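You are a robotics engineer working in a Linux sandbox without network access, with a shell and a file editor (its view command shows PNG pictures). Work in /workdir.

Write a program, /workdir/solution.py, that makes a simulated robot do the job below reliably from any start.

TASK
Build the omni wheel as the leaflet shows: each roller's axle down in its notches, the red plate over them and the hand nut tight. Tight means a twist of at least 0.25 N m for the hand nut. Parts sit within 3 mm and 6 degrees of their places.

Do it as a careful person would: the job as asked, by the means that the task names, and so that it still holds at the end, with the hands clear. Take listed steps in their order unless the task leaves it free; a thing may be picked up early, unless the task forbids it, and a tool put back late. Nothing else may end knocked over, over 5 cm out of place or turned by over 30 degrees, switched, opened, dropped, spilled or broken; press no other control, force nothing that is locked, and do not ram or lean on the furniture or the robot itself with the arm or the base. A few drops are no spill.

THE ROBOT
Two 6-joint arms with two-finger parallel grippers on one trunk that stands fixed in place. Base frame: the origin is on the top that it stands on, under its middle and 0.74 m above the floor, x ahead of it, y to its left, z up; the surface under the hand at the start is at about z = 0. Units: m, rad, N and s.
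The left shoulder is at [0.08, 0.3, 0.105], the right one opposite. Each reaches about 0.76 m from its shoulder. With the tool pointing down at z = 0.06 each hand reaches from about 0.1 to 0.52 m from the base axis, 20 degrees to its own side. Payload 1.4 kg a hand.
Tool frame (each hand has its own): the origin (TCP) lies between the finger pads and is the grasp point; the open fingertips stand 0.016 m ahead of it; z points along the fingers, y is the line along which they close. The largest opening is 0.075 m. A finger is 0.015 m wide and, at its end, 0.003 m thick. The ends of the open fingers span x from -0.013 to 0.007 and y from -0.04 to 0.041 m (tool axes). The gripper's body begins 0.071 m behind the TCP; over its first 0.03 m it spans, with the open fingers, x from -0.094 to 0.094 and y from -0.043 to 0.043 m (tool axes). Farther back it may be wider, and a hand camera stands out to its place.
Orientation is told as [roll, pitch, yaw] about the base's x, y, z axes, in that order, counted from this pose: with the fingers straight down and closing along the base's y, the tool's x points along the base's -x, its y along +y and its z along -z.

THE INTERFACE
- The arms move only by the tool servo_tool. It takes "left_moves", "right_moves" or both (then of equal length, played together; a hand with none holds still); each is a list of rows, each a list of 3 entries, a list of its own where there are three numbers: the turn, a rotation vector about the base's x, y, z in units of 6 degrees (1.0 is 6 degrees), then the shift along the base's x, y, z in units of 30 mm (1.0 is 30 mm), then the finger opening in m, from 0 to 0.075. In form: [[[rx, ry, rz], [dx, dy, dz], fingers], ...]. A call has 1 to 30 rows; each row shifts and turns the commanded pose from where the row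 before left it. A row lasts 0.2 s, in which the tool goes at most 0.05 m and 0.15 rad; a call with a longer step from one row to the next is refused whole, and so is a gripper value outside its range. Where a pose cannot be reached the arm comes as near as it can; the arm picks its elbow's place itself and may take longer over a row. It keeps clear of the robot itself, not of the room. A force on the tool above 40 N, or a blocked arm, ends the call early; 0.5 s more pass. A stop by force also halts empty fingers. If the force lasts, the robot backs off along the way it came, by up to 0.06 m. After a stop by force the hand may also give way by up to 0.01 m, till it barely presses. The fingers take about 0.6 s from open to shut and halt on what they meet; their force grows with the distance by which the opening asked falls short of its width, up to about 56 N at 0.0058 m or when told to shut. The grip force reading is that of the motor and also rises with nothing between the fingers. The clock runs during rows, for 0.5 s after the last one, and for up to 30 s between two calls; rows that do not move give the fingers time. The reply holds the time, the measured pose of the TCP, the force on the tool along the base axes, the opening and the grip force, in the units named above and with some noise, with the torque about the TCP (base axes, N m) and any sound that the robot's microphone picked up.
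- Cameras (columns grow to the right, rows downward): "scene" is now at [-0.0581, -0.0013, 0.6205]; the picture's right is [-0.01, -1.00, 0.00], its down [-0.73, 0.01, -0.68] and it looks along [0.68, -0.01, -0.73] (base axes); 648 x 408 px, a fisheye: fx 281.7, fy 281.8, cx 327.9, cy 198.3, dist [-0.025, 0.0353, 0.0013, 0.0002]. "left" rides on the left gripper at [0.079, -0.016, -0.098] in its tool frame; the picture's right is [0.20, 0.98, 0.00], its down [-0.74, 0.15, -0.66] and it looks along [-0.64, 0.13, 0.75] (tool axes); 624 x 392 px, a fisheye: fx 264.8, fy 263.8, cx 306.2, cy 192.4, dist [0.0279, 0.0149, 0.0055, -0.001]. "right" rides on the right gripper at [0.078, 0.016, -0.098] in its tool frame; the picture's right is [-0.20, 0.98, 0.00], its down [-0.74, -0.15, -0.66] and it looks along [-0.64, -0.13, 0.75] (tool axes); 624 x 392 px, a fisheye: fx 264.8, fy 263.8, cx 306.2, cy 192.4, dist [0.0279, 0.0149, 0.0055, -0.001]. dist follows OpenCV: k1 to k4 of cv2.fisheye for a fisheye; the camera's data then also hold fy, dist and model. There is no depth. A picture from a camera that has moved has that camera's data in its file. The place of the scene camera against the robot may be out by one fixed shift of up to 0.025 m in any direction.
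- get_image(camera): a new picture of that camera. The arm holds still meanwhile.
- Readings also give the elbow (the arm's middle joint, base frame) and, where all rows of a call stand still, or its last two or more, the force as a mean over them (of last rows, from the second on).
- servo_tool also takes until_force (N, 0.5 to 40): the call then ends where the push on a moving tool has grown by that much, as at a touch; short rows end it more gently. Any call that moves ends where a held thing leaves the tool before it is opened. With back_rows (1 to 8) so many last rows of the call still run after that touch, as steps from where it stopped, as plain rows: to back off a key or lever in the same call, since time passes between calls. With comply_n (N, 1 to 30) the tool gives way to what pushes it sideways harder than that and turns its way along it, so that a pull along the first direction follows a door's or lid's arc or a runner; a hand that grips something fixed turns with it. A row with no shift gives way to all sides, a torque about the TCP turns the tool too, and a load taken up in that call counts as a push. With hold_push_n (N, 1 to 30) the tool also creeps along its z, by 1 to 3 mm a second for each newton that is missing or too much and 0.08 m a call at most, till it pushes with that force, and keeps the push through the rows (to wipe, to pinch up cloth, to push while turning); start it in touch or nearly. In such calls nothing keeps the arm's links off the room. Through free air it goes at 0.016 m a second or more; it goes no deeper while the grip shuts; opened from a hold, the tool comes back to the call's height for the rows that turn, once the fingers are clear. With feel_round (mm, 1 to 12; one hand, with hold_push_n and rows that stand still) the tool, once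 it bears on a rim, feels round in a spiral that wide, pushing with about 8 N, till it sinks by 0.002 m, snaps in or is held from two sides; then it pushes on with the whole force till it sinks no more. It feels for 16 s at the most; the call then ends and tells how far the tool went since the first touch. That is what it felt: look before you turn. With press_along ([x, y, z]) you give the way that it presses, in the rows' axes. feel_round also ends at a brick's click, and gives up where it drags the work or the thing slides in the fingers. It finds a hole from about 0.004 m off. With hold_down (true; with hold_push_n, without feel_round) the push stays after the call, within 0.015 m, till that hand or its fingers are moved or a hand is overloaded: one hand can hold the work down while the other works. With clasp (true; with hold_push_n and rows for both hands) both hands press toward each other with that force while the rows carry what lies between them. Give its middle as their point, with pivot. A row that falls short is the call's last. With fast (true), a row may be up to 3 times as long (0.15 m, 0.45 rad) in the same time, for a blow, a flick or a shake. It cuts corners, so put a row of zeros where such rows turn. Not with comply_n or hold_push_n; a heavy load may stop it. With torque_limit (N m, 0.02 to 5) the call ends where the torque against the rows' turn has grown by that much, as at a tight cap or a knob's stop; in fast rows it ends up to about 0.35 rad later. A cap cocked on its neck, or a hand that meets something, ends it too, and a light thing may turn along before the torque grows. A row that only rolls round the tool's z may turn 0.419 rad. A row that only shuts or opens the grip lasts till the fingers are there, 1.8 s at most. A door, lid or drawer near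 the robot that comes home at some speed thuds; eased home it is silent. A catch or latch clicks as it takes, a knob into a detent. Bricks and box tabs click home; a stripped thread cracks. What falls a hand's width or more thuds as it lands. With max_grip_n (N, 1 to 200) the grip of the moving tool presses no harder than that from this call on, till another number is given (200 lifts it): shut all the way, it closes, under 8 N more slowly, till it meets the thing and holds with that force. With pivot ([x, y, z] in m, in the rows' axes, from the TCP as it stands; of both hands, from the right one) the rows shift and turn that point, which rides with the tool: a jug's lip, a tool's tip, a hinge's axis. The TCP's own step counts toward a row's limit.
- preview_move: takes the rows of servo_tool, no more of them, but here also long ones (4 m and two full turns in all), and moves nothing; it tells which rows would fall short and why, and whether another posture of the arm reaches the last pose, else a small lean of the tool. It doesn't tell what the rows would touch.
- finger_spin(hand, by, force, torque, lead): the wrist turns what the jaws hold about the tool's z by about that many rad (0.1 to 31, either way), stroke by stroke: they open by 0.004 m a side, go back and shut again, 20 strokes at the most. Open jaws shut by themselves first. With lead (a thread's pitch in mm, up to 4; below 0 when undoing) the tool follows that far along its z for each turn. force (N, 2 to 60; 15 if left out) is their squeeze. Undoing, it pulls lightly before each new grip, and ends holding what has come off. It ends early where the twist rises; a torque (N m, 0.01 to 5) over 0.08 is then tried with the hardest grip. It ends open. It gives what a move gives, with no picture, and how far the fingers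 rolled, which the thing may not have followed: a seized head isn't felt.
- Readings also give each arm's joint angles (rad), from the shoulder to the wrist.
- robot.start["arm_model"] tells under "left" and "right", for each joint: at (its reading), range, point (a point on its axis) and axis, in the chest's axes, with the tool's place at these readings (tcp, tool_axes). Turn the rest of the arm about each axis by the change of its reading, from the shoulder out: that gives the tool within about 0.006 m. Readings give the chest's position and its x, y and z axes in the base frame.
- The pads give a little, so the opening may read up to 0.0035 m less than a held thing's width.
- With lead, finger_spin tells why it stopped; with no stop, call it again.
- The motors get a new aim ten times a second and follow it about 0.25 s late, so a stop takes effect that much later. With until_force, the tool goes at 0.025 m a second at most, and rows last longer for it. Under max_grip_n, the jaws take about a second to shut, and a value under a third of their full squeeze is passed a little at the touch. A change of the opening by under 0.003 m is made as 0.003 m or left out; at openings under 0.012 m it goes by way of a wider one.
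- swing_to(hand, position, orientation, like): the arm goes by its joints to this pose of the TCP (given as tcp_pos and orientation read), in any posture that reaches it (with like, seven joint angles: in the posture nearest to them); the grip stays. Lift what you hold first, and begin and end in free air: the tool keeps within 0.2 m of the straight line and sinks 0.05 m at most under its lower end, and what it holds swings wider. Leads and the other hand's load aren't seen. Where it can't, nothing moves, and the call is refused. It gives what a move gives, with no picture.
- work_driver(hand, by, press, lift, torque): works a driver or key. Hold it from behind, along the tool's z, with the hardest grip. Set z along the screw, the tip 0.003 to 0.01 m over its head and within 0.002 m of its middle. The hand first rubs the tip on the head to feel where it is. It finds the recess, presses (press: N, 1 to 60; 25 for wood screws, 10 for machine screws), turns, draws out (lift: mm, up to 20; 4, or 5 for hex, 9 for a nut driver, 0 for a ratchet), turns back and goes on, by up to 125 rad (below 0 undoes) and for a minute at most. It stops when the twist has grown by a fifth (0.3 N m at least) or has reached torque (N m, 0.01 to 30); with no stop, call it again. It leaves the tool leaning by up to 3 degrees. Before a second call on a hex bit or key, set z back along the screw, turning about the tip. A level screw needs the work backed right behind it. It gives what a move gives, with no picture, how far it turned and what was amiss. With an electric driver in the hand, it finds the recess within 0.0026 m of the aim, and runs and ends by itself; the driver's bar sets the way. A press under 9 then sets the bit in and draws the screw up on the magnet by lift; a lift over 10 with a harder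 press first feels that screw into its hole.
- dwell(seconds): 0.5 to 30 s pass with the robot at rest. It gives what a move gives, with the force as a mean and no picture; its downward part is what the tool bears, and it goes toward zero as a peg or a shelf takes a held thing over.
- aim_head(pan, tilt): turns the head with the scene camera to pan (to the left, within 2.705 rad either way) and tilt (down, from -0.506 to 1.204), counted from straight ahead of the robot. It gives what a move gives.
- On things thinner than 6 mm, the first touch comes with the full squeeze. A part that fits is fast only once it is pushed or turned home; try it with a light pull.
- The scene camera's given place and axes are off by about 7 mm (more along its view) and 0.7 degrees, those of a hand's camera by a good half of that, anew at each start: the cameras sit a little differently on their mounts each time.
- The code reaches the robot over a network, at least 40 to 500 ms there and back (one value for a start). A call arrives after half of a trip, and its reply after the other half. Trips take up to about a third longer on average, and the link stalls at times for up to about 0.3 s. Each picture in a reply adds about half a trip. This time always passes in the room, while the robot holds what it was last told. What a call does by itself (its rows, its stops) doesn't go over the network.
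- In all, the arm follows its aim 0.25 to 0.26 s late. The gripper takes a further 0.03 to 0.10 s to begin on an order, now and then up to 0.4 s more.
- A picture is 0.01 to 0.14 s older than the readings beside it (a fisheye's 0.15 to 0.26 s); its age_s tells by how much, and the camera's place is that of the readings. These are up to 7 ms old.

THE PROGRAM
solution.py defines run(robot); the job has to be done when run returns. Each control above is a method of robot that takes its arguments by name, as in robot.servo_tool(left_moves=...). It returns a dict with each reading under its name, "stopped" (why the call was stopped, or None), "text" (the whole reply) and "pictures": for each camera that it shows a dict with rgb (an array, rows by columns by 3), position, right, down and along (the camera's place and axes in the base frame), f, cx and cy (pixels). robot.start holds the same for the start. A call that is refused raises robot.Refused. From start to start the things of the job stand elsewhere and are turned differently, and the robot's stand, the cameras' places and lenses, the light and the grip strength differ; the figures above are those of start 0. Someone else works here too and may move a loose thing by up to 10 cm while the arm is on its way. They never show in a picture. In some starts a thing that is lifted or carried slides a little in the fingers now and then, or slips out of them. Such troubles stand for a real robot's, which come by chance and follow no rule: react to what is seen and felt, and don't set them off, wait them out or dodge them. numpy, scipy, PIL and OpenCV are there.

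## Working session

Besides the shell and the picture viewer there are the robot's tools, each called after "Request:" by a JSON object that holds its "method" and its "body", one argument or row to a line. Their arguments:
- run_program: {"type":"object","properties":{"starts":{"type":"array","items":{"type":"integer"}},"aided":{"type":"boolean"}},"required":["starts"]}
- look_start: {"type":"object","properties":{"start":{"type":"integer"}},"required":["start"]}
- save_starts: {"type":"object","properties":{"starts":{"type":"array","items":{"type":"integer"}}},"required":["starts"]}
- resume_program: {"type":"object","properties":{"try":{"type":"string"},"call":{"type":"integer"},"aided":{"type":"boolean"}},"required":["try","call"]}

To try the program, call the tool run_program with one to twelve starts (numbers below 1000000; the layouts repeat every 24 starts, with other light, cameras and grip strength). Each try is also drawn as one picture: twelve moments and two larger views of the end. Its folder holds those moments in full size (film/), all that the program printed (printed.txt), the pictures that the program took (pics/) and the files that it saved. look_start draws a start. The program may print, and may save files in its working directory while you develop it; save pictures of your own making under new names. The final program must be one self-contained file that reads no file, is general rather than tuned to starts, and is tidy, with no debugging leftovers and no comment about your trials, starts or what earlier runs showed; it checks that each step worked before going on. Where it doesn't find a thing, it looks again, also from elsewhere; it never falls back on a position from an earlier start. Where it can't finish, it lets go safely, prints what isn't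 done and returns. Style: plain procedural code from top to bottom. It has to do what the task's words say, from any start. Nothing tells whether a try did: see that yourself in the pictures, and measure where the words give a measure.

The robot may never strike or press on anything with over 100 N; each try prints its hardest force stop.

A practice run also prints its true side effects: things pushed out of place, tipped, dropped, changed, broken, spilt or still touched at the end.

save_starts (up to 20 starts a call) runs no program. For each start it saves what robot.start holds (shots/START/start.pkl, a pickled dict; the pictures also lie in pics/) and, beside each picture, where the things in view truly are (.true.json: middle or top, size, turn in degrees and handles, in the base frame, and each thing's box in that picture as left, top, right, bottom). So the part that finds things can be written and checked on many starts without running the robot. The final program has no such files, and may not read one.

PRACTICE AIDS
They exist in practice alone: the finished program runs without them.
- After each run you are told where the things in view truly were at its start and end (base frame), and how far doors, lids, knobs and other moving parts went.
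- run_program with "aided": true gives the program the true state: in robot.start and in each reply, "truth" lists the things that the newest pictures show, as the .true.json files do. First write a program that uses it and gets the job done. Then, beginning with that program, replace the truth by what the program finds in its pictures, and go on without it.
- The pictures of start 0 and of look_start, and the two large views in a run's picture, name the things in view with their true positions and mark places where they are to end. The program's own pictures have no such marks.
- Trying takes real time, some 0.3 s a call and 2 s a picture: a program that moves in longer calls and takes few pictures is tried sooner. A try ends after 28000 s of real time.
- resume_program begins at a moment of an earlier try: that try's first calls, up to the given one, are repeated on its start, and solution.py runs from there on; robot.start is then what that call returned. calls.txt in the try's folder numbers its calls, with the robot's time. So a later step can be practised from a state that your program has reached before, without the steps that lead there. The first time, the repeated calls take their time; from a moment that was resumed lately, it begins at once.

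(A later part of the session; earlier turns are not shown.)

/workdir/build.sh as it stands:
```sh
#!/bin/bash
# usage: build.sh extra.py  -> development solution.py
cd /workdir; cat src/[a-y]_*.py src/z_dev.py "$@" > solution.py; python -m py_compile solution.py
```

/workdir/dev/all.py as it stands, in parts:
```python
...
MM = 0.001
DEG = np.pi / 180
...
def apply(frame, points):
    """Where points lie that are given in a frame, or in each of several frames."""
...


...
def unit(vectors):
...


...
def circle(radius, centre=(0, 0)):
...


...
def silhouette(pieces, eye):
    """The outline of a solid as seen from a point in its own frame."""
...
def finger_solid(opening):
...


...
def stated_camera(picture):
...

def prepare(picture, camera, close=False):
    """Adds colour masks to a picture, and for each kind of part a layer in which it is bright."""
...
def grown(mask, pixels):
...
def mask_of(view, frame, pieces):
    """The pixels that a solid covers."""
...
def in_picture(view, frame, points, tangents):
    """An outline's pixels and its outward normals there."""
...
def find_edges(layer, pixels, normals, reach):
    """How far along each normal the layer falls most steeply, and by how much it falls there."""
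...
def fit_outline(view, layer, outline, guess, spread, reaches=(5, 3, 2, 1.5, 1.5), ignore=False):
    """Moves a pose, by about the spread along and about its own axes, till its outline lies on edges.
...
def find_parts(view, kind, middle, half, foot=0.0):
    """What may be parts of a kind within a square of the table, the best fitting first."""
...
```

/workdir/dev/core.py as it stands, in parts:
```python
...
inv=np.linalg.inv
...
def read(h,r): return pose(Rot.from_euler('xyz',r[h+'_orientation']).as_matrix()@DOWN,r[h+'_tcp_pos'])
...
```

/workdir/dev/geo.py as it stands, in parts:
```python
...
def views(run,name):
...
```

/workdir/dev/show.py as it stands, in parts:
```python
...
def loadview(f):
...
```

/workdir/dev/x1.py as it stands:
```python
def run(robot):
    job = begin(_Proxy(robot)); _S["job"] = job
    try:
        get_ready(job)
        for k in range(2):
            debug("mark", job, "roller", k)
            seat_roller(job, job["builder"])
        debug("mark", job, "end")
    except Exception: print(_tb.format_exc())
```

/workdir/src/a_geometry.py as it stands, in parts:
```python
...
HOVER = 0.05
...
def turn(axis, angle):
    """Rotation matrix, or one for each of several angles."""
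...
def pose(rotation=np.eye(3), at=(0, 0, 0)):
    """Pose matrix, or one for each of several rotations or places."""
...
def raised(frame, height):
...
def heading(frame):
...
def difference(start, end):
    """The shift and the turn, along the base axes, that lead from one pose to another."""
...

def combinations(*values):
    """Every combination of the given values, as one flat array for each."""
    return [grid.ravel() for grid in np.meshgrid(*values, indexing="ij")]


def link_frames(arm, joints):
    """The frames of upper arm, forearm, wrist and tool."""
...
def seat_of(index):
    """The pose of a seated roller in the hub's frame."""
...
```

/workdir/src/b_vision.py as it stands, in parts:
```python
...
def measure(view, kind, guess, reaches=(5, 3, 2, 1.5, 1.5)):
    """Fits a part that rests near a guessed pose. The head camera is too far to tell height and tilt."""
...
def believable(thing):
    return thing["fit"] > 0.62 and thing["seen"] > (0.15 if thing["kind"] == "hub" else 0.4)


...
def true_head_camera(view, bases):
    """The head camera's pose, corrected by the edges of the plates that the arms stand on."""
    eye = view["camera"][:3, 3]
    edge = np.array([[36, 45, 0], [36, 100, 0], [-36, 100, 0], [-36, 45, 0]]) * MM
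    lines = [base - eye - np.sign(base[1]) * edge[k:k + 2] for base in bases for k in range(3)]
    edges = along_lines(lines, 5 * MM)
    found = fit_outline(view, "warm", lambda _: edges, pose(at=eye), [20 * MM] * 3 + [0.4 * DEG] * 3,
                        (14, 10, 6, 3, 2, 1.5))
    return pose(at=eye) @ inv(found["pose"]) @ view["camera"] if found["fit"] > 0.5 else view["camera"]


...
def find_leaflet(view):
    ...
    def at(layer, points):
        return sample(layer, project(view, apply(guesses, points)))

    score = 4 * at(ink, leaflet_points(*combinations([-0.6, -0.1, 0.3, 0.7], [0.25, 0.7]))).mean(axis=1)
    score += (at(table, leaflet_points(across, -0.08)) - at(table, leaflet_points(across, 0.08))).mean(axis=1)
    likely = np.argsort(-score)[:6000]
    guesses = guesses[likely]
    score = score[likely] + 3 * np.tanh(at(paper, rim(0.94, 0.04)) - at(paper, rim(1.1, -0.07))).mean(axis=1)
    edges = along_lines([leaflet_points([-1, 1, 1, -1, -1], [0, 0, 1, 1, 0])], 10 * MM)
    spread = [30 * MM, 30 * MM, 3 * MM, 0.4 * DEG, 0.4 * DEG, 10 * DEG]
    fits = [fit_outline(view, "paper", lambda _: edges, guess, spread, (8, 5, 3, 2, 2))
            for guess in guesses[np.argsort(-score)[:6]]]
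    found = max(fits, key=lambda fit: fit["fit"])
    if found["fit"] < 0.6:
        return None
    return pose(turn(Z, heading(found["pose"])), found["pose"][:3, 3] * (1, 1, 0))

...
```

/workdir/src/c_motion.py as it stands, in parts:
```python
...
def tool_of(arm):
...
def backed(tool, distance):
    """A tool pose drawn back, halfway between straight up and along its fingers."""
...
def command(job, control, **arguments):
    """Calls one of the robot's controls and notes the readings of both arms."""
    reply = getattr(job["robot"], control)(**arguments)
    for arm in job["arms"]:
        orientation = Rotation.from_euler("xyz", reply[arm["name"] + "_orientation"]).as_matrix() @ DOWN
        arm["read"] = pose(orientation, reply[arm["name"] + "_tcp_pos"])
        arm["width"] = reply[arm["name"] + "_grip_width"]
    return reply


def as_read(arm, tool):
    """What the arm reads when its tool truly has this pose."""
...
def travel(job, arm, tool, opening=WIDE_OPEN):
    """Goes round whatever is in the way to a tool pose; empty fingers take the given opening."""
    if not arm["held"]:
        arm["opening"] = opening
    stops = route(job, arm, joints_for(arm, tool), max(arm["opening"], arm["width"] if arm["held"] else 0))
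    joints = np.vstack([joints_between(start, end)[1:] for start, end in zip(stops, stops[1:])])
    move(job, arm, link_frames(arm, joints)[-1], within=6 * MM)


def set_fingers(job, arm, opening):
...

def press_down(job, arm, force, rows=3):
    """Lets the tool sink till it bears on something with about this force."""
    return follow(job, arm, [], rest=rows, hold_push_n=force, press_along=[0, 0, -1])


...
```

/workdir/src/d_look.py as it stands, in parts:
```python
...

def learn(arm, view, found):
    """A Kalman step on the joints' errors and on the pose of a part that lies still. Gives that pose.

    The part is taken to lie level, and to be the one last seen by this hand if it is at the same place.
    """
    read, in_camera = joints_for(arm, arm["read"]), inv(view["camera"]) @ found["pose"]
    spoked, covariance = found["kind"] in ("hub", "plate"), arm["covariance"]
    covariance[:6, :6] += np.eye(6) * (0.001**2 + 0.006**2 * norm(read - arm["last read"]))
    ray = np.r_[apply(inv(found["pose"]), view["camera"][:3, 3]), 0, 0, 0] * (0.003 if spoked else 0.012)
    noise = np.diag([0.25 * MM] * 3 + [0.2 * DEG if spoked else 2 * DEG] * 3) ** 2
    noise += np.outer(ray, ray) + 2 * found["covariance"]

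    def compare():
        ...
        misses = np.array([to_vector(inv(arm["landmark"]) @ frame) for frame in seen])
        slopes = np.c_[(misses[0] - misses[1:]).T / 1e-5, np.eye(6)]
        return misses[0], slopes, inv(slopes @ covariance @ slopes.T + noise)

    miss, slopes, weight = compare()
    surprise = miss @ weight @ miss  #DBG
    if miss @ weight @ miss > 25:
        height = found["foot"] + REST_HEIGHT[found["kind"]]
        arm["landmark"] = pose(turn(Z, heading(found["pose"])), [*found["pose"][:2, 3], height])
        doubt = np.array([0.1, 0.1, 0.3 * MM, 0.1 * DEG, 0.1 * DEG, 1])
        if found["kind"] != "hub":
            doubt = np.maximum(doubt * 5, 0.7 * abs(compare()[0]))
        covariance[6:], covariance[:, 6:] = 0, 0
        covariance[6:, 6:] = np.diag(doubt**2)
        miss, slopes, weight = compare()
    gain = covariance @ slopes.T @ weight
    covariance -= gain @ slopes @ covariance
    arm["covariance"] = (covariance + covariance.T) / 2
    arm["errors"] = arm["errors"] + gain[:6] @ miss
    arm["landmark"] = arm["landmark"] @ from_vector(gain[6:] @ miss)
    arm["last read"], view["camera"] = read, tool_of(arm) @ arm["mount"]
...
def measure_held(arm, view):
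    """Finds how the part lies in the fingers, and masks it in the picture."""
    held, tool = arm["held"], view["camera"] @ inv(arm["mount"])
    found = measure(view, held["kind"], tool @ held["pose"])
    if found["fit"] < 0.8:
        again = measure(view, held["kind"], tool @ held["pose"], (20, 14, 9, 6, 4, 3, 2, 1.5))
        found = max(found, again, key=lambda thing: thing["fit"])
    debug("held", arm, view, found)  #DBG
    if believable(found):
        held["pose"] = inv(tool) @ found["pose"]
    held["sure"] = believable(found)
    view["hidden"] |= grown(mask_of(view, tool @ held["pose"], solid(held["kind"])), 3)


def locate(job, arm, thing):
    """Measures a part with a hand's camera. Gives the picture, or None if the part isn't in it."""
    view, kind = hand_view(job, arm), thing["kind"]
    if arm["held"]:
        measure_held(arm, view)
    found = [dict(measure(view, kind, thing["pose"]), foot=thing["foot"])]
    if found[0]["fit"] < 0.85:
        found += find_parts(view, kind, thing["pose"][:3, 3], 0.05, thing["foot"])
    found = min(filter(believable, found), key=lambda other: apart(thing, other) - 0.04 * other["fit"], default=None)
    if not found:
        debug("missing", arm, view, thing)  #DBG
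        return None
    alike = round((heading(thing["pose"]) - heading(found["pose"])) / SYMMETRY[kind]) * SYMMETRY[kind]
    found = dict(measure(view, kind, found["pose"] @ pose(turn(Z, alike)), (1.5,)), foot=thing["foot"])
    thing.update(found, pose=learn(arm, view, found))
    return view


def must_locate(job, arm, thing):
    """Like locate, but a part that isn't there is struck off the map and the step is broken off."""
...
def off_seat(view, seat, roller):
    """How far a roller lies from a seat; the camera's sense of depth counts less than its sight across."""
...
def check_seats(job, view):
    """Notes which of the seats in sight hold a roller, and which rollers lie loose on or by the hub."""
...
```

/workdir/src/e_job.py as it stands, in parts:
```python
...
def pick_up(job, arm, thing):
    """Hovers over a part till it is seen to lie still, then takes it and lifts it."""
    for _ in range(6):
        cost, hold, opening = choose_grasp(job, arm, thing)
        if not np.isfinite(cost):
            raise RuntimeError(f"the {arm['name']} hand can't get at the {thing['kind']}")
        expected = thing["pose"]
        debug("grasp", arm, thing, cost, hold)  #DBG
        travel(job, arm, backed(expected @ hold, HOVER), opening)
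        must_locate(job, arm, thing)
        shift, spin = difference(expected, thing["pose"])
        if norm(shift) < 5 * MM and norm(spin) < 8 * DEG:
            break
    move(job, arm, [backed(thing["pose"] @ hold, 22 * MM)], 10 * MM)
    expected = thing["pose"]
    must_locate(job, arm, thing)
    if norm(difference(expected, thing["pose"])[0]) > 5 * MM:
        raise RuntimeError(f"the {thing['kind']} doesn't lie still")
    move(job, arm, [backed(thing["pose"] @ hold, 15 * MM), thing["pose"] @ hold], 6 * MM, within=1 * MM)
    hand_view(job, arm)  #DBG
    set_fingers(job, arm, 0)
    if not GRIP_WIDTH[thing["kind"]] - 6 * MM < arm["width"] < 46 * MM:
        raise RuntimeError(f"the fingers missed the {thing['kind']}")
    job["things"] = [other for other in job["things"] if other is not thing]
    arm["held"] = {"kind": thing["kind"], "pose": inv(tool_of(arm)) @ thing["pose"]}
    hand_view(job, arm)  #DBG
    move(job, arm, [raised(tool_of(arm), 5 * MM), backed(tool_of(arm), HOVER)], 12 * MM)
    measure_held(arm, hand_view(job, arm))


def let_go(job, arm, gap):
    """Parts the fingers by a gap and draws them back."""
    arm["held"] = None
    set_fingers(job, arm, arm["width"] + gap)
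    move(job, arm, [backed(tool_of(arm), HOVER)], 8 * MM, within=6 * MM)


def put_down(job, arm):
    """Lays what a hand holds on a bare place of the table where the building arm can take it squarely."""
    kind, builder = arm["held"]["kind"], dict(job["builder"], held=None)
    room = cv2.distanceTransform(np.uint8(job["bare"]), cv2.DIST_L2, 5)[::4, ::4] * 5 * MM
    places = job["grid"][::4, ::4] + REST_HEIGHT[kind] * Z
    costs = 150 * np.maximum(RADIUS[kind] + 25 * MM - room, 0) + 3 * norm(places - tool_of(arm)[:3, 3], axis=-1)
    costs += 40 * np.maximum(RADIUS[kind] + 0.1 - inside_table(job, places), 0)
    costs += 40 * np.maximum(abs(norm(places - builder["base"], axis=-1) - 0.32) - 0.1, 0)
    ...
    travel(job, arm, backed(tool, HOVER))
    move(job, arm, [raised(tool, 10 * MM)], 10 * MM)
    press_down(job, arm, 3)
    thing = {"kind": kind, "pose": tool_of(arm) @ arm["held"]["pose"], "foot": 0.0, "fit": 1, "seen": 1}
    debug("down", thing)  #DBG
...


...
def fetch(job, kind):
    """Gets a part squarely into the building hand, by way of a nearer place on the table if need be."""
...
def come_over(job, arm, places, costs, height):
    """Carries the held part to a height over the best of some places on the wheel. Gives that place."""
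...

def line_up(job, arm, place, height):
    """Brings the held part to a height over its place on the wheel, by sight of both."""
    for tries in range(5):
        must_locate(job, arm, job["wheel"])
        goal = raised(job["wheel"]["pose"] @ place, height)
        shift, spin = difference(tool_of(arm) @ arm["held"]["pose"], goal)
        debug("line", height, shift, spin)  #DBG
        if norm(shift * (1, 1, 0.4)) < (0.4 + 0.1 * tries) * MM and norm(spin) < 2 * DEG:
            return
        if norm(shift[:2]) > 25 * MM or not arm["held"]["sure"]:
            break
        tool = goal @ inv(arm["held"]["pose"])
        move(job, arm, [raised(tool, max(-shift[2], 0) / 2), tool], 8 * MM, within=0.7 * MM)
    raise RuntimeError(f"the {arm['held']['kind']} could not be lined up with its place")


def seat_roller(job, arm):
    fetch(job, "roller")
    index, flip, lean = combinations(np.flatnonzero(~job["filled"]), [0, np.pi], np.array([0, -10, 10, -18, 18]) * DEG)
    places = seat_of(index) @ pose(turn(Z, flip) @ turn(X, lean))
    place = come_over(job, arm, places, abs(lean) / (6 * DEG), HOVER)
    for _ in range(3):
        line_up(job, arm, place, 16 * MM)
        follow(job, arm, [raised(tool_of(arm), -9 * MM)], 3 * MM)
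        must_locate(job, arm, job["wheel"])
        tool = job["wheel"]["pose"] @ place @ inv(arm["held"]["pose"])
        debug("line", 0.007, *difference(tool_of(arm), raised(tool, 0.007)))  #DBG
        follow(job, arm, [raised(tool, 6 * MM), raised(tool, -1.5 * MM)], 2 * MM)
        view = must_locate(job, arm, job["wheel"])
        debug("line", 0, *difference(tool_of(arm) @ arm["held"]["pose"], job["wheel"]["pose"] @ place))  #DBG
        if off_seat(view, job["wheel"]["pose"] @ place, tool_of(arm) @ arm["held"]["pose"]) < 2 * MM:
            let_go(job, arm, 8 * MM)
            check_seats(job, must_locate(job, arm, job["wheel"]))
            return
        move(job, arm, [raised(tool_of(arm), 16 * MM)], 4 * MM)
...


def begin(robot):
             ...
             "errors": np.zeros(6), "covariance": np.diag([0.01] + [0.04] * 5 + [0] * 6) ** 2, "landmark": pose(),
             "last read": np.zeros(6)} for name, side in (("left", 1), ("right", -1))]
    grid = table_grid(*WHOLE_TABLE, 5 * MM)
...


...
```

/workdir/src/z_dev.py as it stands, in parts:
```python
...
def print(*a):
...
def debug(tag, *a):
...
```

```bash
cd /workdir/dev; cat > t1.py <<'E'
from load import *
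import geo,load
from show import loadview
from scipy.optimize import minimize
V=[]
for g in geo.views('007_start13','rubber'):
    if norm(g['F'][:2,3]-g['W'][:2,3])>0.09: continue
    v=prepare(g['c'],stated_camera(g['c']),True);f=find_parts(v,'roller',g['W'][:3,3],0.04)
    if f[0]['fit']>.9: V.append([v,f[0]['pose']])
for n in (20,22,24):
    v,d=loadview(f'../runs/008_start21/v/00{n}_learn.pkl');V.append([v,d['things'][0]['pose']])
def shape(p):
    R,drop,L1,L2,r2=p
    profile = [(x, R - drop * (x / L1) ** 2) for x in np.linspace(-L1,L1, 11)]+[(-L2,r2), (L2,r2)]
    return [np.vstack([np.c_[np.full(48, x), circle(radius)] for x, radius in profile]) * MM]
def cost(p,show=False):
    S=shape([12,*p]);ol=lambda e:silhouette(S,e);c=[];P=[]
    for v,T in V:
        f=fit_outline(v,'roller',ol,T,[.02,.02,.02,.1,.3,.3],(1.5,1.5,1.5));px,n=in_picture(v,f['pose'],*ol(apply(inv(f['pose']),v['camera'][:3,3])));o,fa=find_edges(v['roller'],px,n,1.5)
        c.append(np.mean(np.minimum(o**2,.3)));e=apply(inv(f['pose']),v['camera'][:3,3]);P.append([np.arccos(abs(unit(e)[0]))/DEG,f['pose'][2,0]*np.sign(e[0])/DEG,f['pose'][2,3]*1000])
    if show: print(np.array(P).T)
    return np.sqrt(np.mean(c))
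p=np.array([1.35,13.7,15.2,8.9]);print(cost(p,1))
o=minimize(cost,p,method='Nelder-Mead',options=dict(maxfev=120,initial_simplex=np.vstack([p,p+np.diag([.3,.5,-.3,.6])])));print(o.x.round(2).tolist(),cost(o.x,1))
for q in (p,o.x):
  S=shape([12,*q])
  for n in (31,33,37,41,45,49):
    v,d=loadview(f'../runs/008_start21/v/00{n}_held.pkl');arm=d['arm'];tool=v['camera']@inv(arm['mount'])
    v['hidden']=grown(mask_of(v,tool,[s[s[:,0]>0] for s in finger_solid(arm['width'])]),1)
    f=fit_outline(v,'roller',lambda e:silhouette(S,e),d['things'][0]['pose'],[.02,.02,.02,.1,.3,.3]);H=inv(tool)@f['pose'];print(H[:3,3]*1000,H[:3,0]/DEG,f['pose'][2,0]/DEG,f['fit'],f['seen'])
E
python t1.py
```

```text
[[83.78 83.58 83.6  83.47 84.23 84.46 84.46 85.95 61.68 49.36 35.55 88.68 63.11 54.81 83.05 83.42 83.56 80.95 83.53 70.95 68.75 62.77 67.4  70.3  68.59]
 [ 0.75  1.08  1.08  1.2   0.51  0.43  0.5  -1.43 -2.06 -1.17  0.85  1.22  0.95 -1.56  1.22  0.43 -3.22 -3.22 -2.62  0.43  1.2   3.12 -0.73  0.2  -0.84]
 [11.19 11.16 10.96 11.35 11.93 11.55 11.59 15.4  18.34 17.73 16.61 14.58 17.12 17.45 13.57 15.43 17.72 18.44 12.85 16.54 17.53 17.4  11.93 12.07 12.11]]
0.19437217681827593
[[83.91 83.64 83.75 83.59 84.31 84.56 84.65 85.99 62.06 49.92 35.63 88.68 64.17 55.47 83.28 83.52 83.61 80.99 83.66 72.01 68.83 63.32 68.13 70.71 69.17]
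 [ 0.61  1.02  0.94  1.09  0.44  0.34  0.32 -1.47 -2.44 -1.71  0.75  1.22 -0.04 -2.13  0.98  0.34 -3.25 -3.19 -2.74 -0.44  1.09  2.79 -1.45 -0.21 -1.41]
 [11.35 11.23 11.15 11.43 12.05 11.7  11.77 15.48 18.35 17.72 16.7  14.6  17.06 17.44 13.67 15.5  17.75 18.43 12.96 16.53 17.57 17.41 11.98 12.17 12.2 ]]
[1.37, 13.66, 15.2, 8.92] 0.1900346497483769
[-0.95 -0.03  6.89] [-56.57   1.11  -9.02] -1.2415548671077967 0.7777777777777778 0.6116504854368932
[-0.98 -0.07  6.91] [-56.54   0.98  -9.2 ] -0.43831554139091977 0.9523809523809523 0.6116504854368932
[-1.18 -0.06  7.1 ] [-56.34   0.43 -10.42] 0.521616111994978 0.9206349206349206 0.6176470588235294
[-1.02 -0.02  6.9 ] [-56.37   0.89 -10.2 ] 0.4733471504607114 0.90625 0.6274509803921569
[-1.19 -0.11  7.14] [-56.13   0.69 -11.46] 1.49092108460872 0.9354838709677419 0.6078431372549019
[-1.26 -0.13  7.29] [-56.65  -0.11  -8.55] -2.893182348077615 0.953125 0.6213592233009708
[-1.02 -0.06  7.02] [-56.45   0.83  -9.75] -0.5069725137111366 0.7903225806451613 0.6078431372549019
[-1.   -0.06  6.92] [-56.56   0.61  -9.12] -0.5224064594594289 0.9365079365079365 0.6176470588235294
[-1.16 -0.04  7.08] [-56.28   0.33 -10.73] 0.8318564906482824 0.9206349206349206 0.6176470588235294
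[-1.02 -0.03  6.91] [-56.38   0.55 -10.19] 0.45319543035220844 0.9365079365079365 0.6176470588235294
[-1.19 -0.1   7.14] [-56.05   0.55 -11.88] 1.9108288533918656 0.9365079365079365 0.6176470588235294
[-1.34 -0.14  7.44] [-56.45  -0.14  -9.81] -1.622628230106432 0.9365079365079365 0.6176470588235294
```

```bash
cd /workdir; cat > dev/ed.py <<'E'
def edit(f,*pairs):
    p='/workdir/src/'+f;s=open(p).read()
    for a,b in zip(pairs[::2],pairs[1::2]):
        assert s.count(a)==1,(s.count(a),a);s=s.replace(a,b)
    open(p,'w').write(s)
def func(f,name,text):
    import re
    p='/workdir/src/'+f;s=open(p).read();a=s.index('\ndef '+name+'(')+1;b=s.index('\n\n\n',a)
    open(p,'w').write(s[:a]+text.strip('\n')+s[b:] if text else s[:a]+s[b+3:])
E
cd dev; python - <<'E'
from ed import *
func('c_motion.py','follow','''
def follow(job, arm, tools, step=0.04, rest=1, **options):
    """Eases the tool through some poses, by at most a step each row, and rests there. Gives the last reply."""
    goals = [arm["aim"]] + [as_read(arm, tool) for tool in tools]
    legs = [difference(start, end) for start, end in zip(goals, goals[1:])]
    times = np.cumsum([0] + [max(norm(shift) / step, norm(spin) / 0.145, 1e-6) for shift, spin in legs])
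    aims = [arm["aim"]]
    for phase in np.linspace(0, np.pi / 2, int(times[-1] * np.pi / 2) + 4)[1:] if legs else []:
        leg, share = divmod(np.interp(times[-1] * np.sin(phase) ** 2, times, np.arange(len(times))) - 1e-9, 1)
        aims.append(between(goals[int(leg)], goals[int(leg) + 1], share))
    aims += aims[-1:] * rest
    rows = [[(spin / (6 * DEG)).tolist(), (shift / (30 * MM)).tolist(), arm["opening"]]
            for shift, spin in map(difference, aims, aims[1:])]
    for first in range(0, len(rows), 30):
        reply = command(job, "servo_tool", **{arm["name"] + "_moves": rows[first:first + 30]}, **options)
        if reply["stopped"]:
            break
    arm["aim"] = arm["read"] if reply["stopped"] else aims[-1]
    if reply["stopped"] or "hold_push_n" in options:
        arm["free moves"] = 0
    return reply
''')
func('c_motion.py','move','''
def move(job, arm, tools, step=0.04):
    """Moves through free air. There the arm rests close to the robot's aim, which tells where that aim is."""
    for _ in range(4):
        reply = follow(job, arm, tools, step)
        if reply["stopped"]:
            raise RuntimeError(f"the {arm['name']} arm was stopped: {reply['stopped']}")
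        if arm["held"] and arm["width"] < 4 * MM:
            raise RuntimeError(f"the {arm['held']['kind']} slipped out of the fingers")
        shift, spin = difference(arm["aim"], arm["read"])
        debug("lag", shift / MM, spin / DEG)  #DBG
        arrived = norm(shift) < 6 * MM and norm(spin) < 3 * DEG
        arm["free moves"] = arm["free moves"] + 1 if arrived else 1
        arm["aim"] = between(arm["aim"], arm["read"], max(1 / arm["free moves"], 0.06))
        if arrived:
            return
        tools = tools[-1:]
    raise RuntimeError(f"the {arm['name']} arm fell short by {norm(shift) / MM:.0f} mm")
''')
func('c_motion.py','press_down','')
edit('c_motion.py','link_frames(arm, joints)[-1], within=6 * MM)','link_frames(arm, joints)[-1])','''        arm["width"] = reply[arm["name"] + "_grip_width"]
''','''        arm["width"] = reply[arm["name"] + "_grip_width"]
        arm.setdefault("aim", arm["read"])
''')
edit('a_geometry.py','def combinations(','''def between(start, end, share):
    shift, spin = difference(start, end)
    return pose(turn(spin, share) @ start[:3, :3], start[:3, 3] + share * shift)


def combinations(''')
edit('e_job.py',', 6 * MM, within=1 * MM)',', 5 * MM)',', 8 * MM, within=6 * MM)',', 10 * MM)','''    move(job, arm, [raised(tool, 10 * MM)], 10 * MM)
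    press_down(job, arm, 3)
''','''    follow(job, arm, [raised(tool, 10 * MM), raised(tool, -8 * MM)], 8 * MM)
''','"last read": np.zeros(6)}','"last read": np.zeros(6), "free moves": 1}')
edit('d_look.py','''    found = measure(view, held["kind"], tool @ held["pose"])
''','''    fronts = mask_of(view, tool, [piece[piece[:, 0] > 0] for piece in finger_solid(arm["width"])])
    near = dict(view, hidden=grown(fronts, 1)) if held["kind"] == "roller" else view
    found = measure(near, held["kind"], tool @ held["pose"])
''','again = measure(view,','again = measure(near,',
'''        arm["landmark"] = pose(turn(Z, heading(found["pose"])), [*found["pose"][:2, 3], height])
        doubt = np.array([0.1, 0.1, 0.3 * MM, 0.1 * DEG, 0.1 * DEG, 1])
        if found["kind"] != "hub":
            doubt = np.maximum(doubt * 5, 0.7 * abs(compare()[0]))
''','''        arm["landmark"] = pose(turn(Z, heading(found["pose"])), [*mapped[:2, 3], height])
        doubt = np.maximum([6 * MM, 6 * MM, 1.5 * MM, 0.7 * DEG, 0.7 * DEG, 1], 0.7 * abs(compare()[0]))
        if found["kind"] == "hub":
            doubt[2:5] = 0.3 * MM, 0.1 * DEG, 0.1 * DEG
''','def learn(arm, view, found):','def learn(arm, view, found, mapped):','learn(arm, view, found))','learn(arm, view, found, thing["pose"]))',
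'The part is taken to lie level, and to be the one last seen by this hand if it is at the same place.','Unless it is the part that this hand saw last, it is taken to lie level and near its place on the map.')
edit('b_vision.py','else 0.4)','else 0.3)')
func('e_job.py','line_up','''
def line_up(job, arm, place, height):
    """Brings the held part to a height over its place on the wheel, by sight. Gives the tool pose that fits it."""
    for _ in range(4):
        must_locate(job, arm, job["wheel"])
        goal = job["wheel"]["pose"] @ place
        tool = goal @ inv(arm["held"]["pose"])
        shift, spin = difference(tool_of(arm) @ arm["held"]["pose"], raised(goal, height))
        debug("line", height, shift, spin)  #DBG
        if norm(shift[:2]) > 25 * MM or not arm["held"]["sure"]:
            break
        if norm(shift * (1, 1, 0.3)) < 1.5 * MM and norm(spin) < 3 * DEG:
            return tool
        move(job, arm, [raised(tool, height - min(shift[2], 0) / 2), raised(tool, height)], 8 * MM)
    raise RuntimeError(f"the {arm['held']['kind']} could not be lined up with its place")
''')
func('e_job.py','seat_roller','''
def seat_roller(job, arm):
    fetch(job, "roller")
    index, flip, lean = combinations(np.flatnonzero(~job["filled"]), [0, np.pi], np.array([0, -10, 10, -18, 18]) * DEG)
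    places = seat_of(index) @ pose(turn(Z, flip) @ turn(X, lean))
    place = come_over(job, arm, places, abs(lean) / (6 * DEG), HOVER)
    for _ in range(3):
        tool = line_up(job, arm, place, 18 * MM)
        follow(job, arm, [raised(tool, 16 * MM), raised(tool, -5 * MM)], 3 * MM)
        view = must_locate(job, arm, job["wheel"])
        debug("line", 0, *difference(tool_of(arm) @ arm["held"]["pose"], job["wheel"]["pose"] @ place))  #DBG
        if off_seat(view, job["wheel"]["pose"] @ place, tool_of(arm) @ arm["held"]["pose"]) < 2 * MM:
            let_go(job, arm, 8 * MM)
            check_seats(job, must_locate(job, arm, job["wheel"]))
            return
        move(job, arm, [raised(tool, 18 * MM)], 5 * MM)
    raise RuntimeError("the roller doesn't go down into its notches")
''')
func('e_job.py','let_go','''
def let_go(job, arm, gap):
    """Stops pressing, parts the fingers by a gap and draws them back."""
    tool = tool_of(arm)
    follow(job, arm, [tool], rest=0)
    arm["held"] = None
    set_fingers(job, arm, arm["width"] + gap)
    move(job, arm, [backed(tool, HOVER)], 12 * MM)
''')
E
sed -i 's/range(2)/range(8)/' x1.py; ../build.sh dev/x1.py
```

```text
(no output)
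```

Request:
{"method": "run_program", "body": {
  "starts": [21],
  "aided": true
}}

```text
start 21: the program ran to its end; ended at 385 s after 194 calls; force stops 0; side effects: omni roller is still touched; picture: runs/011_start21/film.png
truly, at the start (base frame, m): omni wheel hub middle [0.272, -0.078, 0.026], turned 113.0 degrees; rubber roller middle [0.183, 0.246, 0.012], turned -50.0 degrees; rubber roller middle [0.254, 0.226, 0.012], turned 125.0 degrees; rubber roller middle [0.395, 0.154, 0.012], turned -140.0 degrees; rubber roller middle [0.135, 0.032, 0.012], turned 178.0 degrees; rubber roller middle [0.102, -0.111, 0.012], turned 84.0 degrees; rubber roller middle [0.258, -0.22, 0.012], turned 7.0 degrees; rubber roller middle [0.435, -0.323, 0.012], turned 144.0 degrees; rubber roller middle [0.047, -0.11, 0.012], turned 52.0 degrees; clamp plate middle [0.258, -0.548, 0.009], turned -108.0 degrees; hand nut middle [0.323, 0.265, 0.009], turned -149.0 degrees; roller rack middle [0.254, -0.315, 0.004], turned -90.0 degrees; roller rack middle [0.254, 0.115, 0.004], turned -90.0 degrees; leaflet middle [0.574, -0.014, 0.133], turned -103.0 degrees
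truly, at the end (base frame, m): omni wheel hub middle [0.272, -0.078, 0.026], turned 113.0 degrees; rubber roller middle [0.183, 0.246, 0.012], turned -50.0 degrees; rubber roller middle [0.254, 0.226, 0.012], turned 125.0 degrees; rubber roller middle [0.327, -0.102, 0.034], turned -113.0 degrees; rubber roller middle [0.294, -0.025, 0.014], turned 158.0 degrees; rubber roller middle [0.219, -0.101, 0.014], turned 113.0 degrees; rubber roller middle [0.251, -0.132, 0.014], turned -23.0 degrees; rubber roller middle [0.295, -0.132, 0.014], turned -157.0 degrees; rubber roller middle [0.218, -0.056, 0.014], turned 67.0 degrees; clamp plate middle [0.258, -0.548, 0.009], turned -108.0 degrees; hand nut middle [0.323, 0.265, 0.009], turned -149.0 degrees; roller rack middle [0.254, -0.315, 0.004], turned -90.0 degrees; roller rack middle [0.254, 0.115, 0.004], turned -90.0 degrees; leaflet middle [0.574, -0.014, 0.133], turned -103.0 degrees
[194] Traceback (most recent call last):
  File "solution.py", line 1242, in run
    seat_roller(job, job["builder"])
    ~~~~~~~~~~~^^^^^^^^^^^^^^^^^^^^^
  File "solution.py", line 1137, in seat_roller
    tool = line_up(job, arm, place, 18 * MM)
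  File "solution.py", line 1128, in line_up
    raise RuntimeError(f"the {arm['held']['kind']} could not be lined up with its place")
RuntimeError: the roller could not be lined up with its place
```

```bash
cd /workdir; grep -v "  > \|learn\|survey\|held\|lag" runs/011_start21/dbg.txt | cut -c1-170 | head -90
```

```text
[3] ## table [ 8. 22. 71. 31.] [0.7 0.6 0.1 0.8] [1. 0. 0.]
[6] mount left 1.0 [-4.9  2.7 -0.3  0.3 -0.1 -0.1]
[8] mount right 0.99 [-2.   3.1  3.  -0.   0.5 -0.1]
[11] seats [0 0 0 0 0 0 0 0] 0:- 1:- 4:- 5:- 6:- 7:-
[14] seats [0 0 0 0 0 0 0 0] 0:- 1:- 2:- 3:- 4:- 5:-
[16] seats [0 0 0 0 0 0 0 0] 0:- 1:- 2:- 3:- 6:- 7:-
[18] seats [0 0 0 0 0 0 0 0] 0:- 3:- 4:- 5:- 6:- 7:-
[18] MARK roller 0 31
[19] grasp right roller [135.1  31.9  12.    0.   -0.   -4. ] 0.5 [-0.  0.  0.]
[21] grasp right roller [123.7  34.   11.9   0.1  -0.1  -2.2] 0.5 [-0.  0.  0.]
[33] line 18.0 [-2.8 -2.2 33.1] [ 0.1 -2.2  0.5]
[35] line 18.0 [ 2.  -0.1  1.2] [ 0.8 -0.5 -0.9]
[37] line 18.0 [ 0.4 -0.1 -0.7] [ 0.4  0.9 -0. ]
[39] line 0.0 [ 0.4 -0.1 -0.9] [ 0.3  0.5 -0.1]
[43] seats [0 1 0 0 0 0 0 0] 1:0.84/0.9 2:- 3:- 4:- 5:- 6:-
[43] MARK roller 1 69
[44] grasp right roller [ 439.  -325.4   11.7    0.1   -0.   145.6] 0.3 [180.   0.   0.]
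[46] grasp right roller [ 427.1 -328.7    9.8   -0.6    0.2  143.3] 0.1 [180.   0.   0.]
[58] line 18.0 [-1.   0.6 28.5] [-1.8  0.1 -1. ]
[60] line 18.0 [-0.  -0.4  2.1] [-0.2 -0.5  0. ]
[62] line 0.0 [-0.3  0.3  0.2] [0.1 0.4 0.1]
[66] seats [0 1 0 0 0 0 1 0] 0:- 1:0.90/1.3 2:- 3:- 4:- 5:- 6:0.83/0.9
[66] MARK roller 2 105
[67] grasp right roller [ 259.1 -220.3   11.7   -0.     0.     6.6] 0.2 [-0.  0.  0.]
[69] grasp right roller [ 251.2 -221.5   11.7   -0.    -0.     6.6] 0.1 [-0.  0.  0.]
[81] line 18.0 [ 0.7  5.8 29.2] [-0.6  0.1  0.2]
[83] line 18.0 [1.5 0.3 0.5] [-0.9  1.9  0.3]
[85] line 18.0 [-0.6 -0.2 -0.5] [-0.8  0.2  0.3]
[87] line 0.0 [ 1.1 -0.1 -1.2] [ 0.3  0.4 -0.1]
[91] seats [0 0 0 0 0 1 1 0] 0:- 1:0.76/2.0 2:- 3:- 4:- 5:0.81/0.9 7:-
[91] MARK roller 3 142
[92] grasp right roller [ 101.9 -110.7   12.     0.1   -0.1   83.9] 1.0 [-0.  0.  0.]
[94] grasp right roller [  93.9 -109.9   12.2   -0.1   -0.    84.3] 3.1 [-0.  0.  0.]
[106] line 18.0 [ 3.4 -3.7 30.3] [-0.4  0.2 -0.7]
[108] line 18.0 [-1.   0.   1.5] [-0.3  0.4  0.5]
[110] line 0.0 [ 0.9  0.2 -0.4] [-0.7 -0.8 -0.5]
[114] seats [0 0 0 0 1 1 1 0] 0:- 1:0.91/3.2 4:0.84/1.2 5:1.00/1.4 6:0.84/1.0 7:-
[114] MARK roller 4 178
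[115] grasp right roller [  47.2 -109.9   11.3   -0.     0.    52.7] 2.0 [-0. 10.  0.]
[117] grasp right roller [  38.7 -108.1   12.4   -0.5    0.6   52.4] 2.5 [ -0.   0. -30.]
[127] put right [120. -80.  12.   0.   0.  30.] 1.0
[129] down [119.6 -79.9   8.5   0.3  -0.1  30.2]
[133] grasp right roller [119.6 -79.9   8.5   0.3  -0.1  30.2] 0.3 [-0.  0.  0.]
[145] line 18.0 [ 1.1 -3.2 32.8] [-0.5  0.9  1.4]
[147] line 18.0 [0.1 0.4 2.3] [-1.4  2.2  0.5]
[149] line 0.0 [ 1.4  0.3 -1.4] [-0.8  0.5 -0.3]
[153] seats [0 0 0 1 1 1 1 0] 0:- 3:0.85/0.9 4:1.00/1.3 5:0.83/0.9 6:0.83/1.1 7:-
[153] MARK roller 5 241
[154] grasp right roller [398.4 155.3  11.8  -0.    0.1  40.6] 2.3 [ -0.   0. -30.]
[156] grasp right roller [394.7 149.6  11.8   0.   -0.1  39.1] 2.1 [ -0.   0. -30.]
[167] put right [140. 100.  12.   0.   0.  90.] 1.2
[169] down [141.  100.1  13.3   0.7  -0.9  89.7]
[173] grasp right roller [141.  100.1  13.3   0.7  -0.9  89.7] 0.3 [-0.  0.  0.]
[187] line 18.0 [ 1.7 -1.4 33.1] [-0.2  3.1  0.7]
[189] line 18.0 [-1.   1.6  4.5] [ 1.8 -0.5 -0.5]
[191] line 18.0 [-1.7  1.3 -0.8] [-0.4  0.2 -0.2]
[193] line 18.0 [-1.5  1.4  0.6] [-0.6  0.8  0.1]
[194] ## Traceback (most recent call last):
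  File "solution.py", line 1242, in run
    seat_roller(job, job["builder"])
    ~~~~~~~~~~~^^^^^^^^^^^^^^^^^^^^^
  File "solution.py", line 1137, in seat_roller
    tool = line_up(job, arm, place, 18 * MM)
  File "solution.py", line 1128, in line_up
RuntimeError: the roller could not be lined up with its place
```

```bash
cd /workdir; grep "lag" runs/011_start21/dbg.txt | sed 's/lag//; s/  */ /g' | paste - - - - | cut -c1-200; sed -n '/^\[103\]/,/^\[114\]/p' runs/011_start21/dbg.txt | grep -v lag | cut -c1-210; cd dev; python show.py 011_start21 196 110_learn 114 153
```

```text
[9] [ 0.2 -0.1 -0.8] [-0.3 0.1 -0.2]	[10] [-0.8 -1. 0.3] [0.1 0.4 0.1]	[13] [0.2 0.4 0.2] [ 0.1 0.2 -0.4]	[15] [ 0.3 -0.6 0. ] [-0.1 -0.2 0.4]
[17] [-0.2 -0.1 0.2] [-0.5 -0.1 0.3]	[20] [0.7 0.3 2.8] [ 0.7 0.1 -0.3]	[22] [2. 0.4 0.8] [ 0.4 0.1 -0.5]	[24] [0.7 0.8 2.6] [ 0.2 -0. 0. ]
[26] [-0.2 0.6 2.6] [ 0.1 -0.2 0.1]	[30] [ 0.3 -0.8 -5.5] [-0.6 0.2 -0. ]	[32] [-1. -0.2 -0.5] [-0.1 -0.2 0.1]	[34] [ 0.2 -0.6 0.8] [ 0.2 0.1 -0.2]
[36] [-0.4 -0.6 -0.5] [ 0. 0.1 -0.2]	[42] [-0.8 -0.3 -4.4] [-0.4 0.4 0.1]	[45] [-0.4 1.3 1. ] [ 0. 0.1 -0.2]	[47] [ 0.4 1.8 -1.6] [0.4 0.3 0.4]
[49] [0.7 0.3 2.9] [ 0. -0.4 0. ]	[51] [0.9 0.2 2.5] [ 0.2 -0.2 -0.2]	[55] [-0.2 0.3 -5.1] [0. 0.7 0.1]	[57] [ 0.7 -1.7 -1.5] [-0.1 -0. -0.6]
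[59] [ 0.5 -0.3 1.2] [-0.3 -0.6 -0.2]	[65] [-1.1 -0.6 -2.9] [-0.2 0.4 0.1]	[68] [-0.6 1.6 -0.7] [0.2 0.3 0.5]	[70] [-1.3 0.4 -0.7] [0.2 0.1 0.4]
[72] [-0.2 0.2 1.2] [ 0.3 -0.4 0. ]	[74] [1. 0.4 1.6] [ 0.4 -0.4 0.1]	[78] [-1.1 0.1 -2.4] [-0.2 0.4 0. ]	[80] [-0.5 -1.9 -1. ] [-0. -0. -0.2]
[82] [ 0.7 -1.1 0.4] [ 0. -0.5 -0.1]	[84] [-0.5 -0.6 -0.4] [-0.4 -0.2 -0. ]	[90] [-1.2 -0.1 -2.9] [-0.2 0.4 0.1]	[93] [-0. 0.7 -0.4] [ 0.2 0.2 -0.4]
[95] [ 0.2 0.6 -0.7] [ 0.3 0.1 -0.3]	[97] [-0.8 0.1 1.2] [ 0.3 0. -0.2]	[99] [-0.3 -0.2 1.4] [ 0.1 -0.1 -0.2]	[103] [-0.3 -1. -3.5] [-0.4 0.1 0. ]
[105] [-1.7 -0.9 -1.4] [ 0.1 0.2 -0.3]	[107] [-1.2 0.2 1.5] [ 0.4 -0.1 -0.1]	[113] [-1.2 -1.5 -2.9] [-0.3 0.3 0. ]	[116] [ 0.8 -1.3 0. ] [-0.2 -0.2 -0.1]
[118] [-0.7 -1.2 0.7] [-0.2 0.2 0.2]	[120] [ 0.5 -1.6 -0.4] [ 0.1 -0. -0.2]	[122] [-0.2 -0.4 1.4] [ 0.2 -0.1 -0. ]	[126] [-0.9 -2.3 -2.4] [-0.3 -0.2 0. ]
[128] [-1.7 -3.1 -1.9] [-0.3 0. 0.2]	[132] [-0.4 -0.9 -3.3] [-0.5 0.1 0.1]	[134] [-0.4 -0.2 -0.4] [ 0.1 -0.6 0.1]	[136] [ 0.7 -1.3 1.8] [-0.1 -0.2 -0.2]
[138] [ 0.9 -0. 1.5] [ 0. -0. -0.1]	[142] [ 0.2 -0.4 -3.3] [-0.4 0.2 0. ]	[144] [-2. -1.6 0.3] [-0.3 -0. -0.4]	[146] [-0.8 0.1 2.8] [ 0.1 -0.1 0.2]
[152] [-0.7 -0.3 -2.8] [-0.3 0.3 0.1]	[155] [-2.9 -0.4 2.6] [-0.1 0.1 0.6]	[157] [-1.3 0.9 -2.6] [-0.1 0.3 0.2]	[159] [-0.5 -0.1 4.9] [ 0.4 -0. -0. ]
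[161] [-1.3 -0. 4.7] [ 0.3 -0.1 -0.2]	[165] [-0.4 -0.7 -7.6] [-0.6 0.6 0. ]	[166] [ 0.1 -0.4 -0.3] [-0.2 -0.1 0. ]	[168] [1.3 0.5 5.3] [ 0.4 -0. -0.6]
[172] [-0.5 -0.7 1.2] [ 0.4 0. -0.1]	[174] [0.2 1.3 6.5] [1.2 0.4 0.2]	[175] [-0.1 -0.5 1. ] [ 0. -0. -0.1]	[177] [-0.5 0.4 0.2] [-0.1 -0.2 -0.2]
[179] [-0.5 0.5 1.7] [-0.2 -0.3 -0.2]	[183] [-0.3 -1.5 -6.5] [-0.7 0.2 0.1]	[184] [0.5 0.7 2.3] [-0. -0.1 0.1]	[186] [1.8 3.2 2.1] [ 0.4 -0.2 -0.1]
[188] [-0.1 0.2 4.2] [ 0.5 -0.5 0.1]	[190] [-0.1 -0.5 -0.1] [-0. 0.5 -0.1]	[192] [ 0.4 -1.7 1.2] [ 0.1 -0.4 -0.1]	[194] [ 0.3 -1.2 1.3] [ 0. -0.1 0.1]
[103]   > servo r 10 [-0.1 -1.6 50.6]  t 207.1 [  89.3 -105.3   69.9] F [0.9, 0.2, -1.4] Tz 0.0 w 0.0225 
[104] held roller fit 1.00 seen 0.60 [-2.8  0.   8.4] axis [-57.2   1.2  -2. ] was [-2.2 -0.4  8.9] at [  93.8 -112.7   59.2] ([0.102, -0.113, 0.059], 84.0, 3)
[105]   > servo r 9 [121.   10.9   2.7]  t 210.8 [208.9 -94.3  74.5] F [-2.1, -1.5, -0.4] Tz -0.01 w 0.0225 
[106] held roller fit 0.93 seen 0.60 [-3.1 -0.1  8.7] axis [-57.3   0.4  -2.1] was [-2.8  0.   8.4] at [ 209.6 -101.1   61.9] ([0.215, -0.098, 0.064], 112.0, 2)
[106] learn hub fit 0.99 seen 0.75 sur 7981 miss [ 1.5 -5.9 -0.  -0.1  0.1  0. ] err [-0.4  1.3 -0.1  1.9 -0.1  3.4] at [266.5 -80.1   0.    0.    0.   22.8] ([0.272, -0.078, 0.026], 113.0, 0)
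[106] line 18.0 [ 3.4 -3.7 30.3] [-0.4  0.2 -0.7]
[107]   > servo r 10 [  4.2  -4.1 -31.7]  t 214.7 [213.4 -97.4  45.6] F [-0.8, -0.1, 0.1] Tz 0.01 w 0.0225 
[108] held roller fit 0.94 seen 0.61 [-3.2 -0.1  8.8] axis [-57.2   1.1  -2.4] was [-3.1 -0.1  8.7] at [ 212.9 -103.3   32.8] ([0.219, -0.102, 0.035], 113.0, 2)
[108] learn hub fit 0.98 seen 0.65 sur 1 miss [-0.5  0.4 -0.4  0.   0.   0.1] err [-0.4  1.3 -0.2  1.9 -0.2  3.3] at [266.4 -80.1   0.    0.    0.   22.8] ([0.272, -0.078, 0.026], 113.0, 0)
[108] line 18.0 [-1.   0.   1.5] [-0.3  0.4  0.5]
[109]   > servo r 16 [ -0.4   0.6 -23.4]  t 219.8 [213.  -95.5  25.7] F [-0.5, 0.5, 2.9] Tz -0.02 w 0.0225 
[110] held roller fit 0.76 seen 0.61 [-3.3 -0.2  9.3] axis [-57.3   0.6  -1.8] was [-3.2 -0.1  8.8] at [ 212.7 -101.9   12.5] ([0.219, -0.101, 0.015], 112.0, 3)
[110] learn hub fit 0.98 seen 0.59 sur 1 miss [-0.1  0.  -0.6  0.1 -0.1  0.1] err [-0.4  1.2 -0.2  2.  -0.2  3.3] at [266.1 -80.6  -0.    0.    0.   22.8] ([0.272, -0.078, 0.026], 113.0, 0)
[110] line 0.0 [ 0.9  0.2 -0.4] [-0.7 -0.8 -0.5]
[111]   > servo r 3 [-0.3  0.4  4.4]  t 222.2 [212.9 -96.2  26. ] F [-0.4, -0.2, 0.3] Tz -0.01 w 0.0225 
[112]   > servo r 2 [0. 0. 0.]  t 223.8 [212.9 -96.2  25.7] F [-1.1, 1.0, 0.6] Tz -0.04 w 0.0305 
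[113]   > servo r 10 [-0.2  0.5 49.9]  t 226.8 [212.5 -97.5  72.3] F [-0.1, -0.3, -0.6] Tz 0.01 w 0.0305 
[114] learn hub fit 0.98 seen 0.70 sur 1 miss [ 0.3 -0.5  0.8 -0.1  0.   0.1] err [-0.4  1.2 -0.1  1.9 -0.1  3.3] at [266.1 -80.6  -0.    0.    0.   22.9] ([0.272, -0.078, 0.026], 113.0, 0)
```

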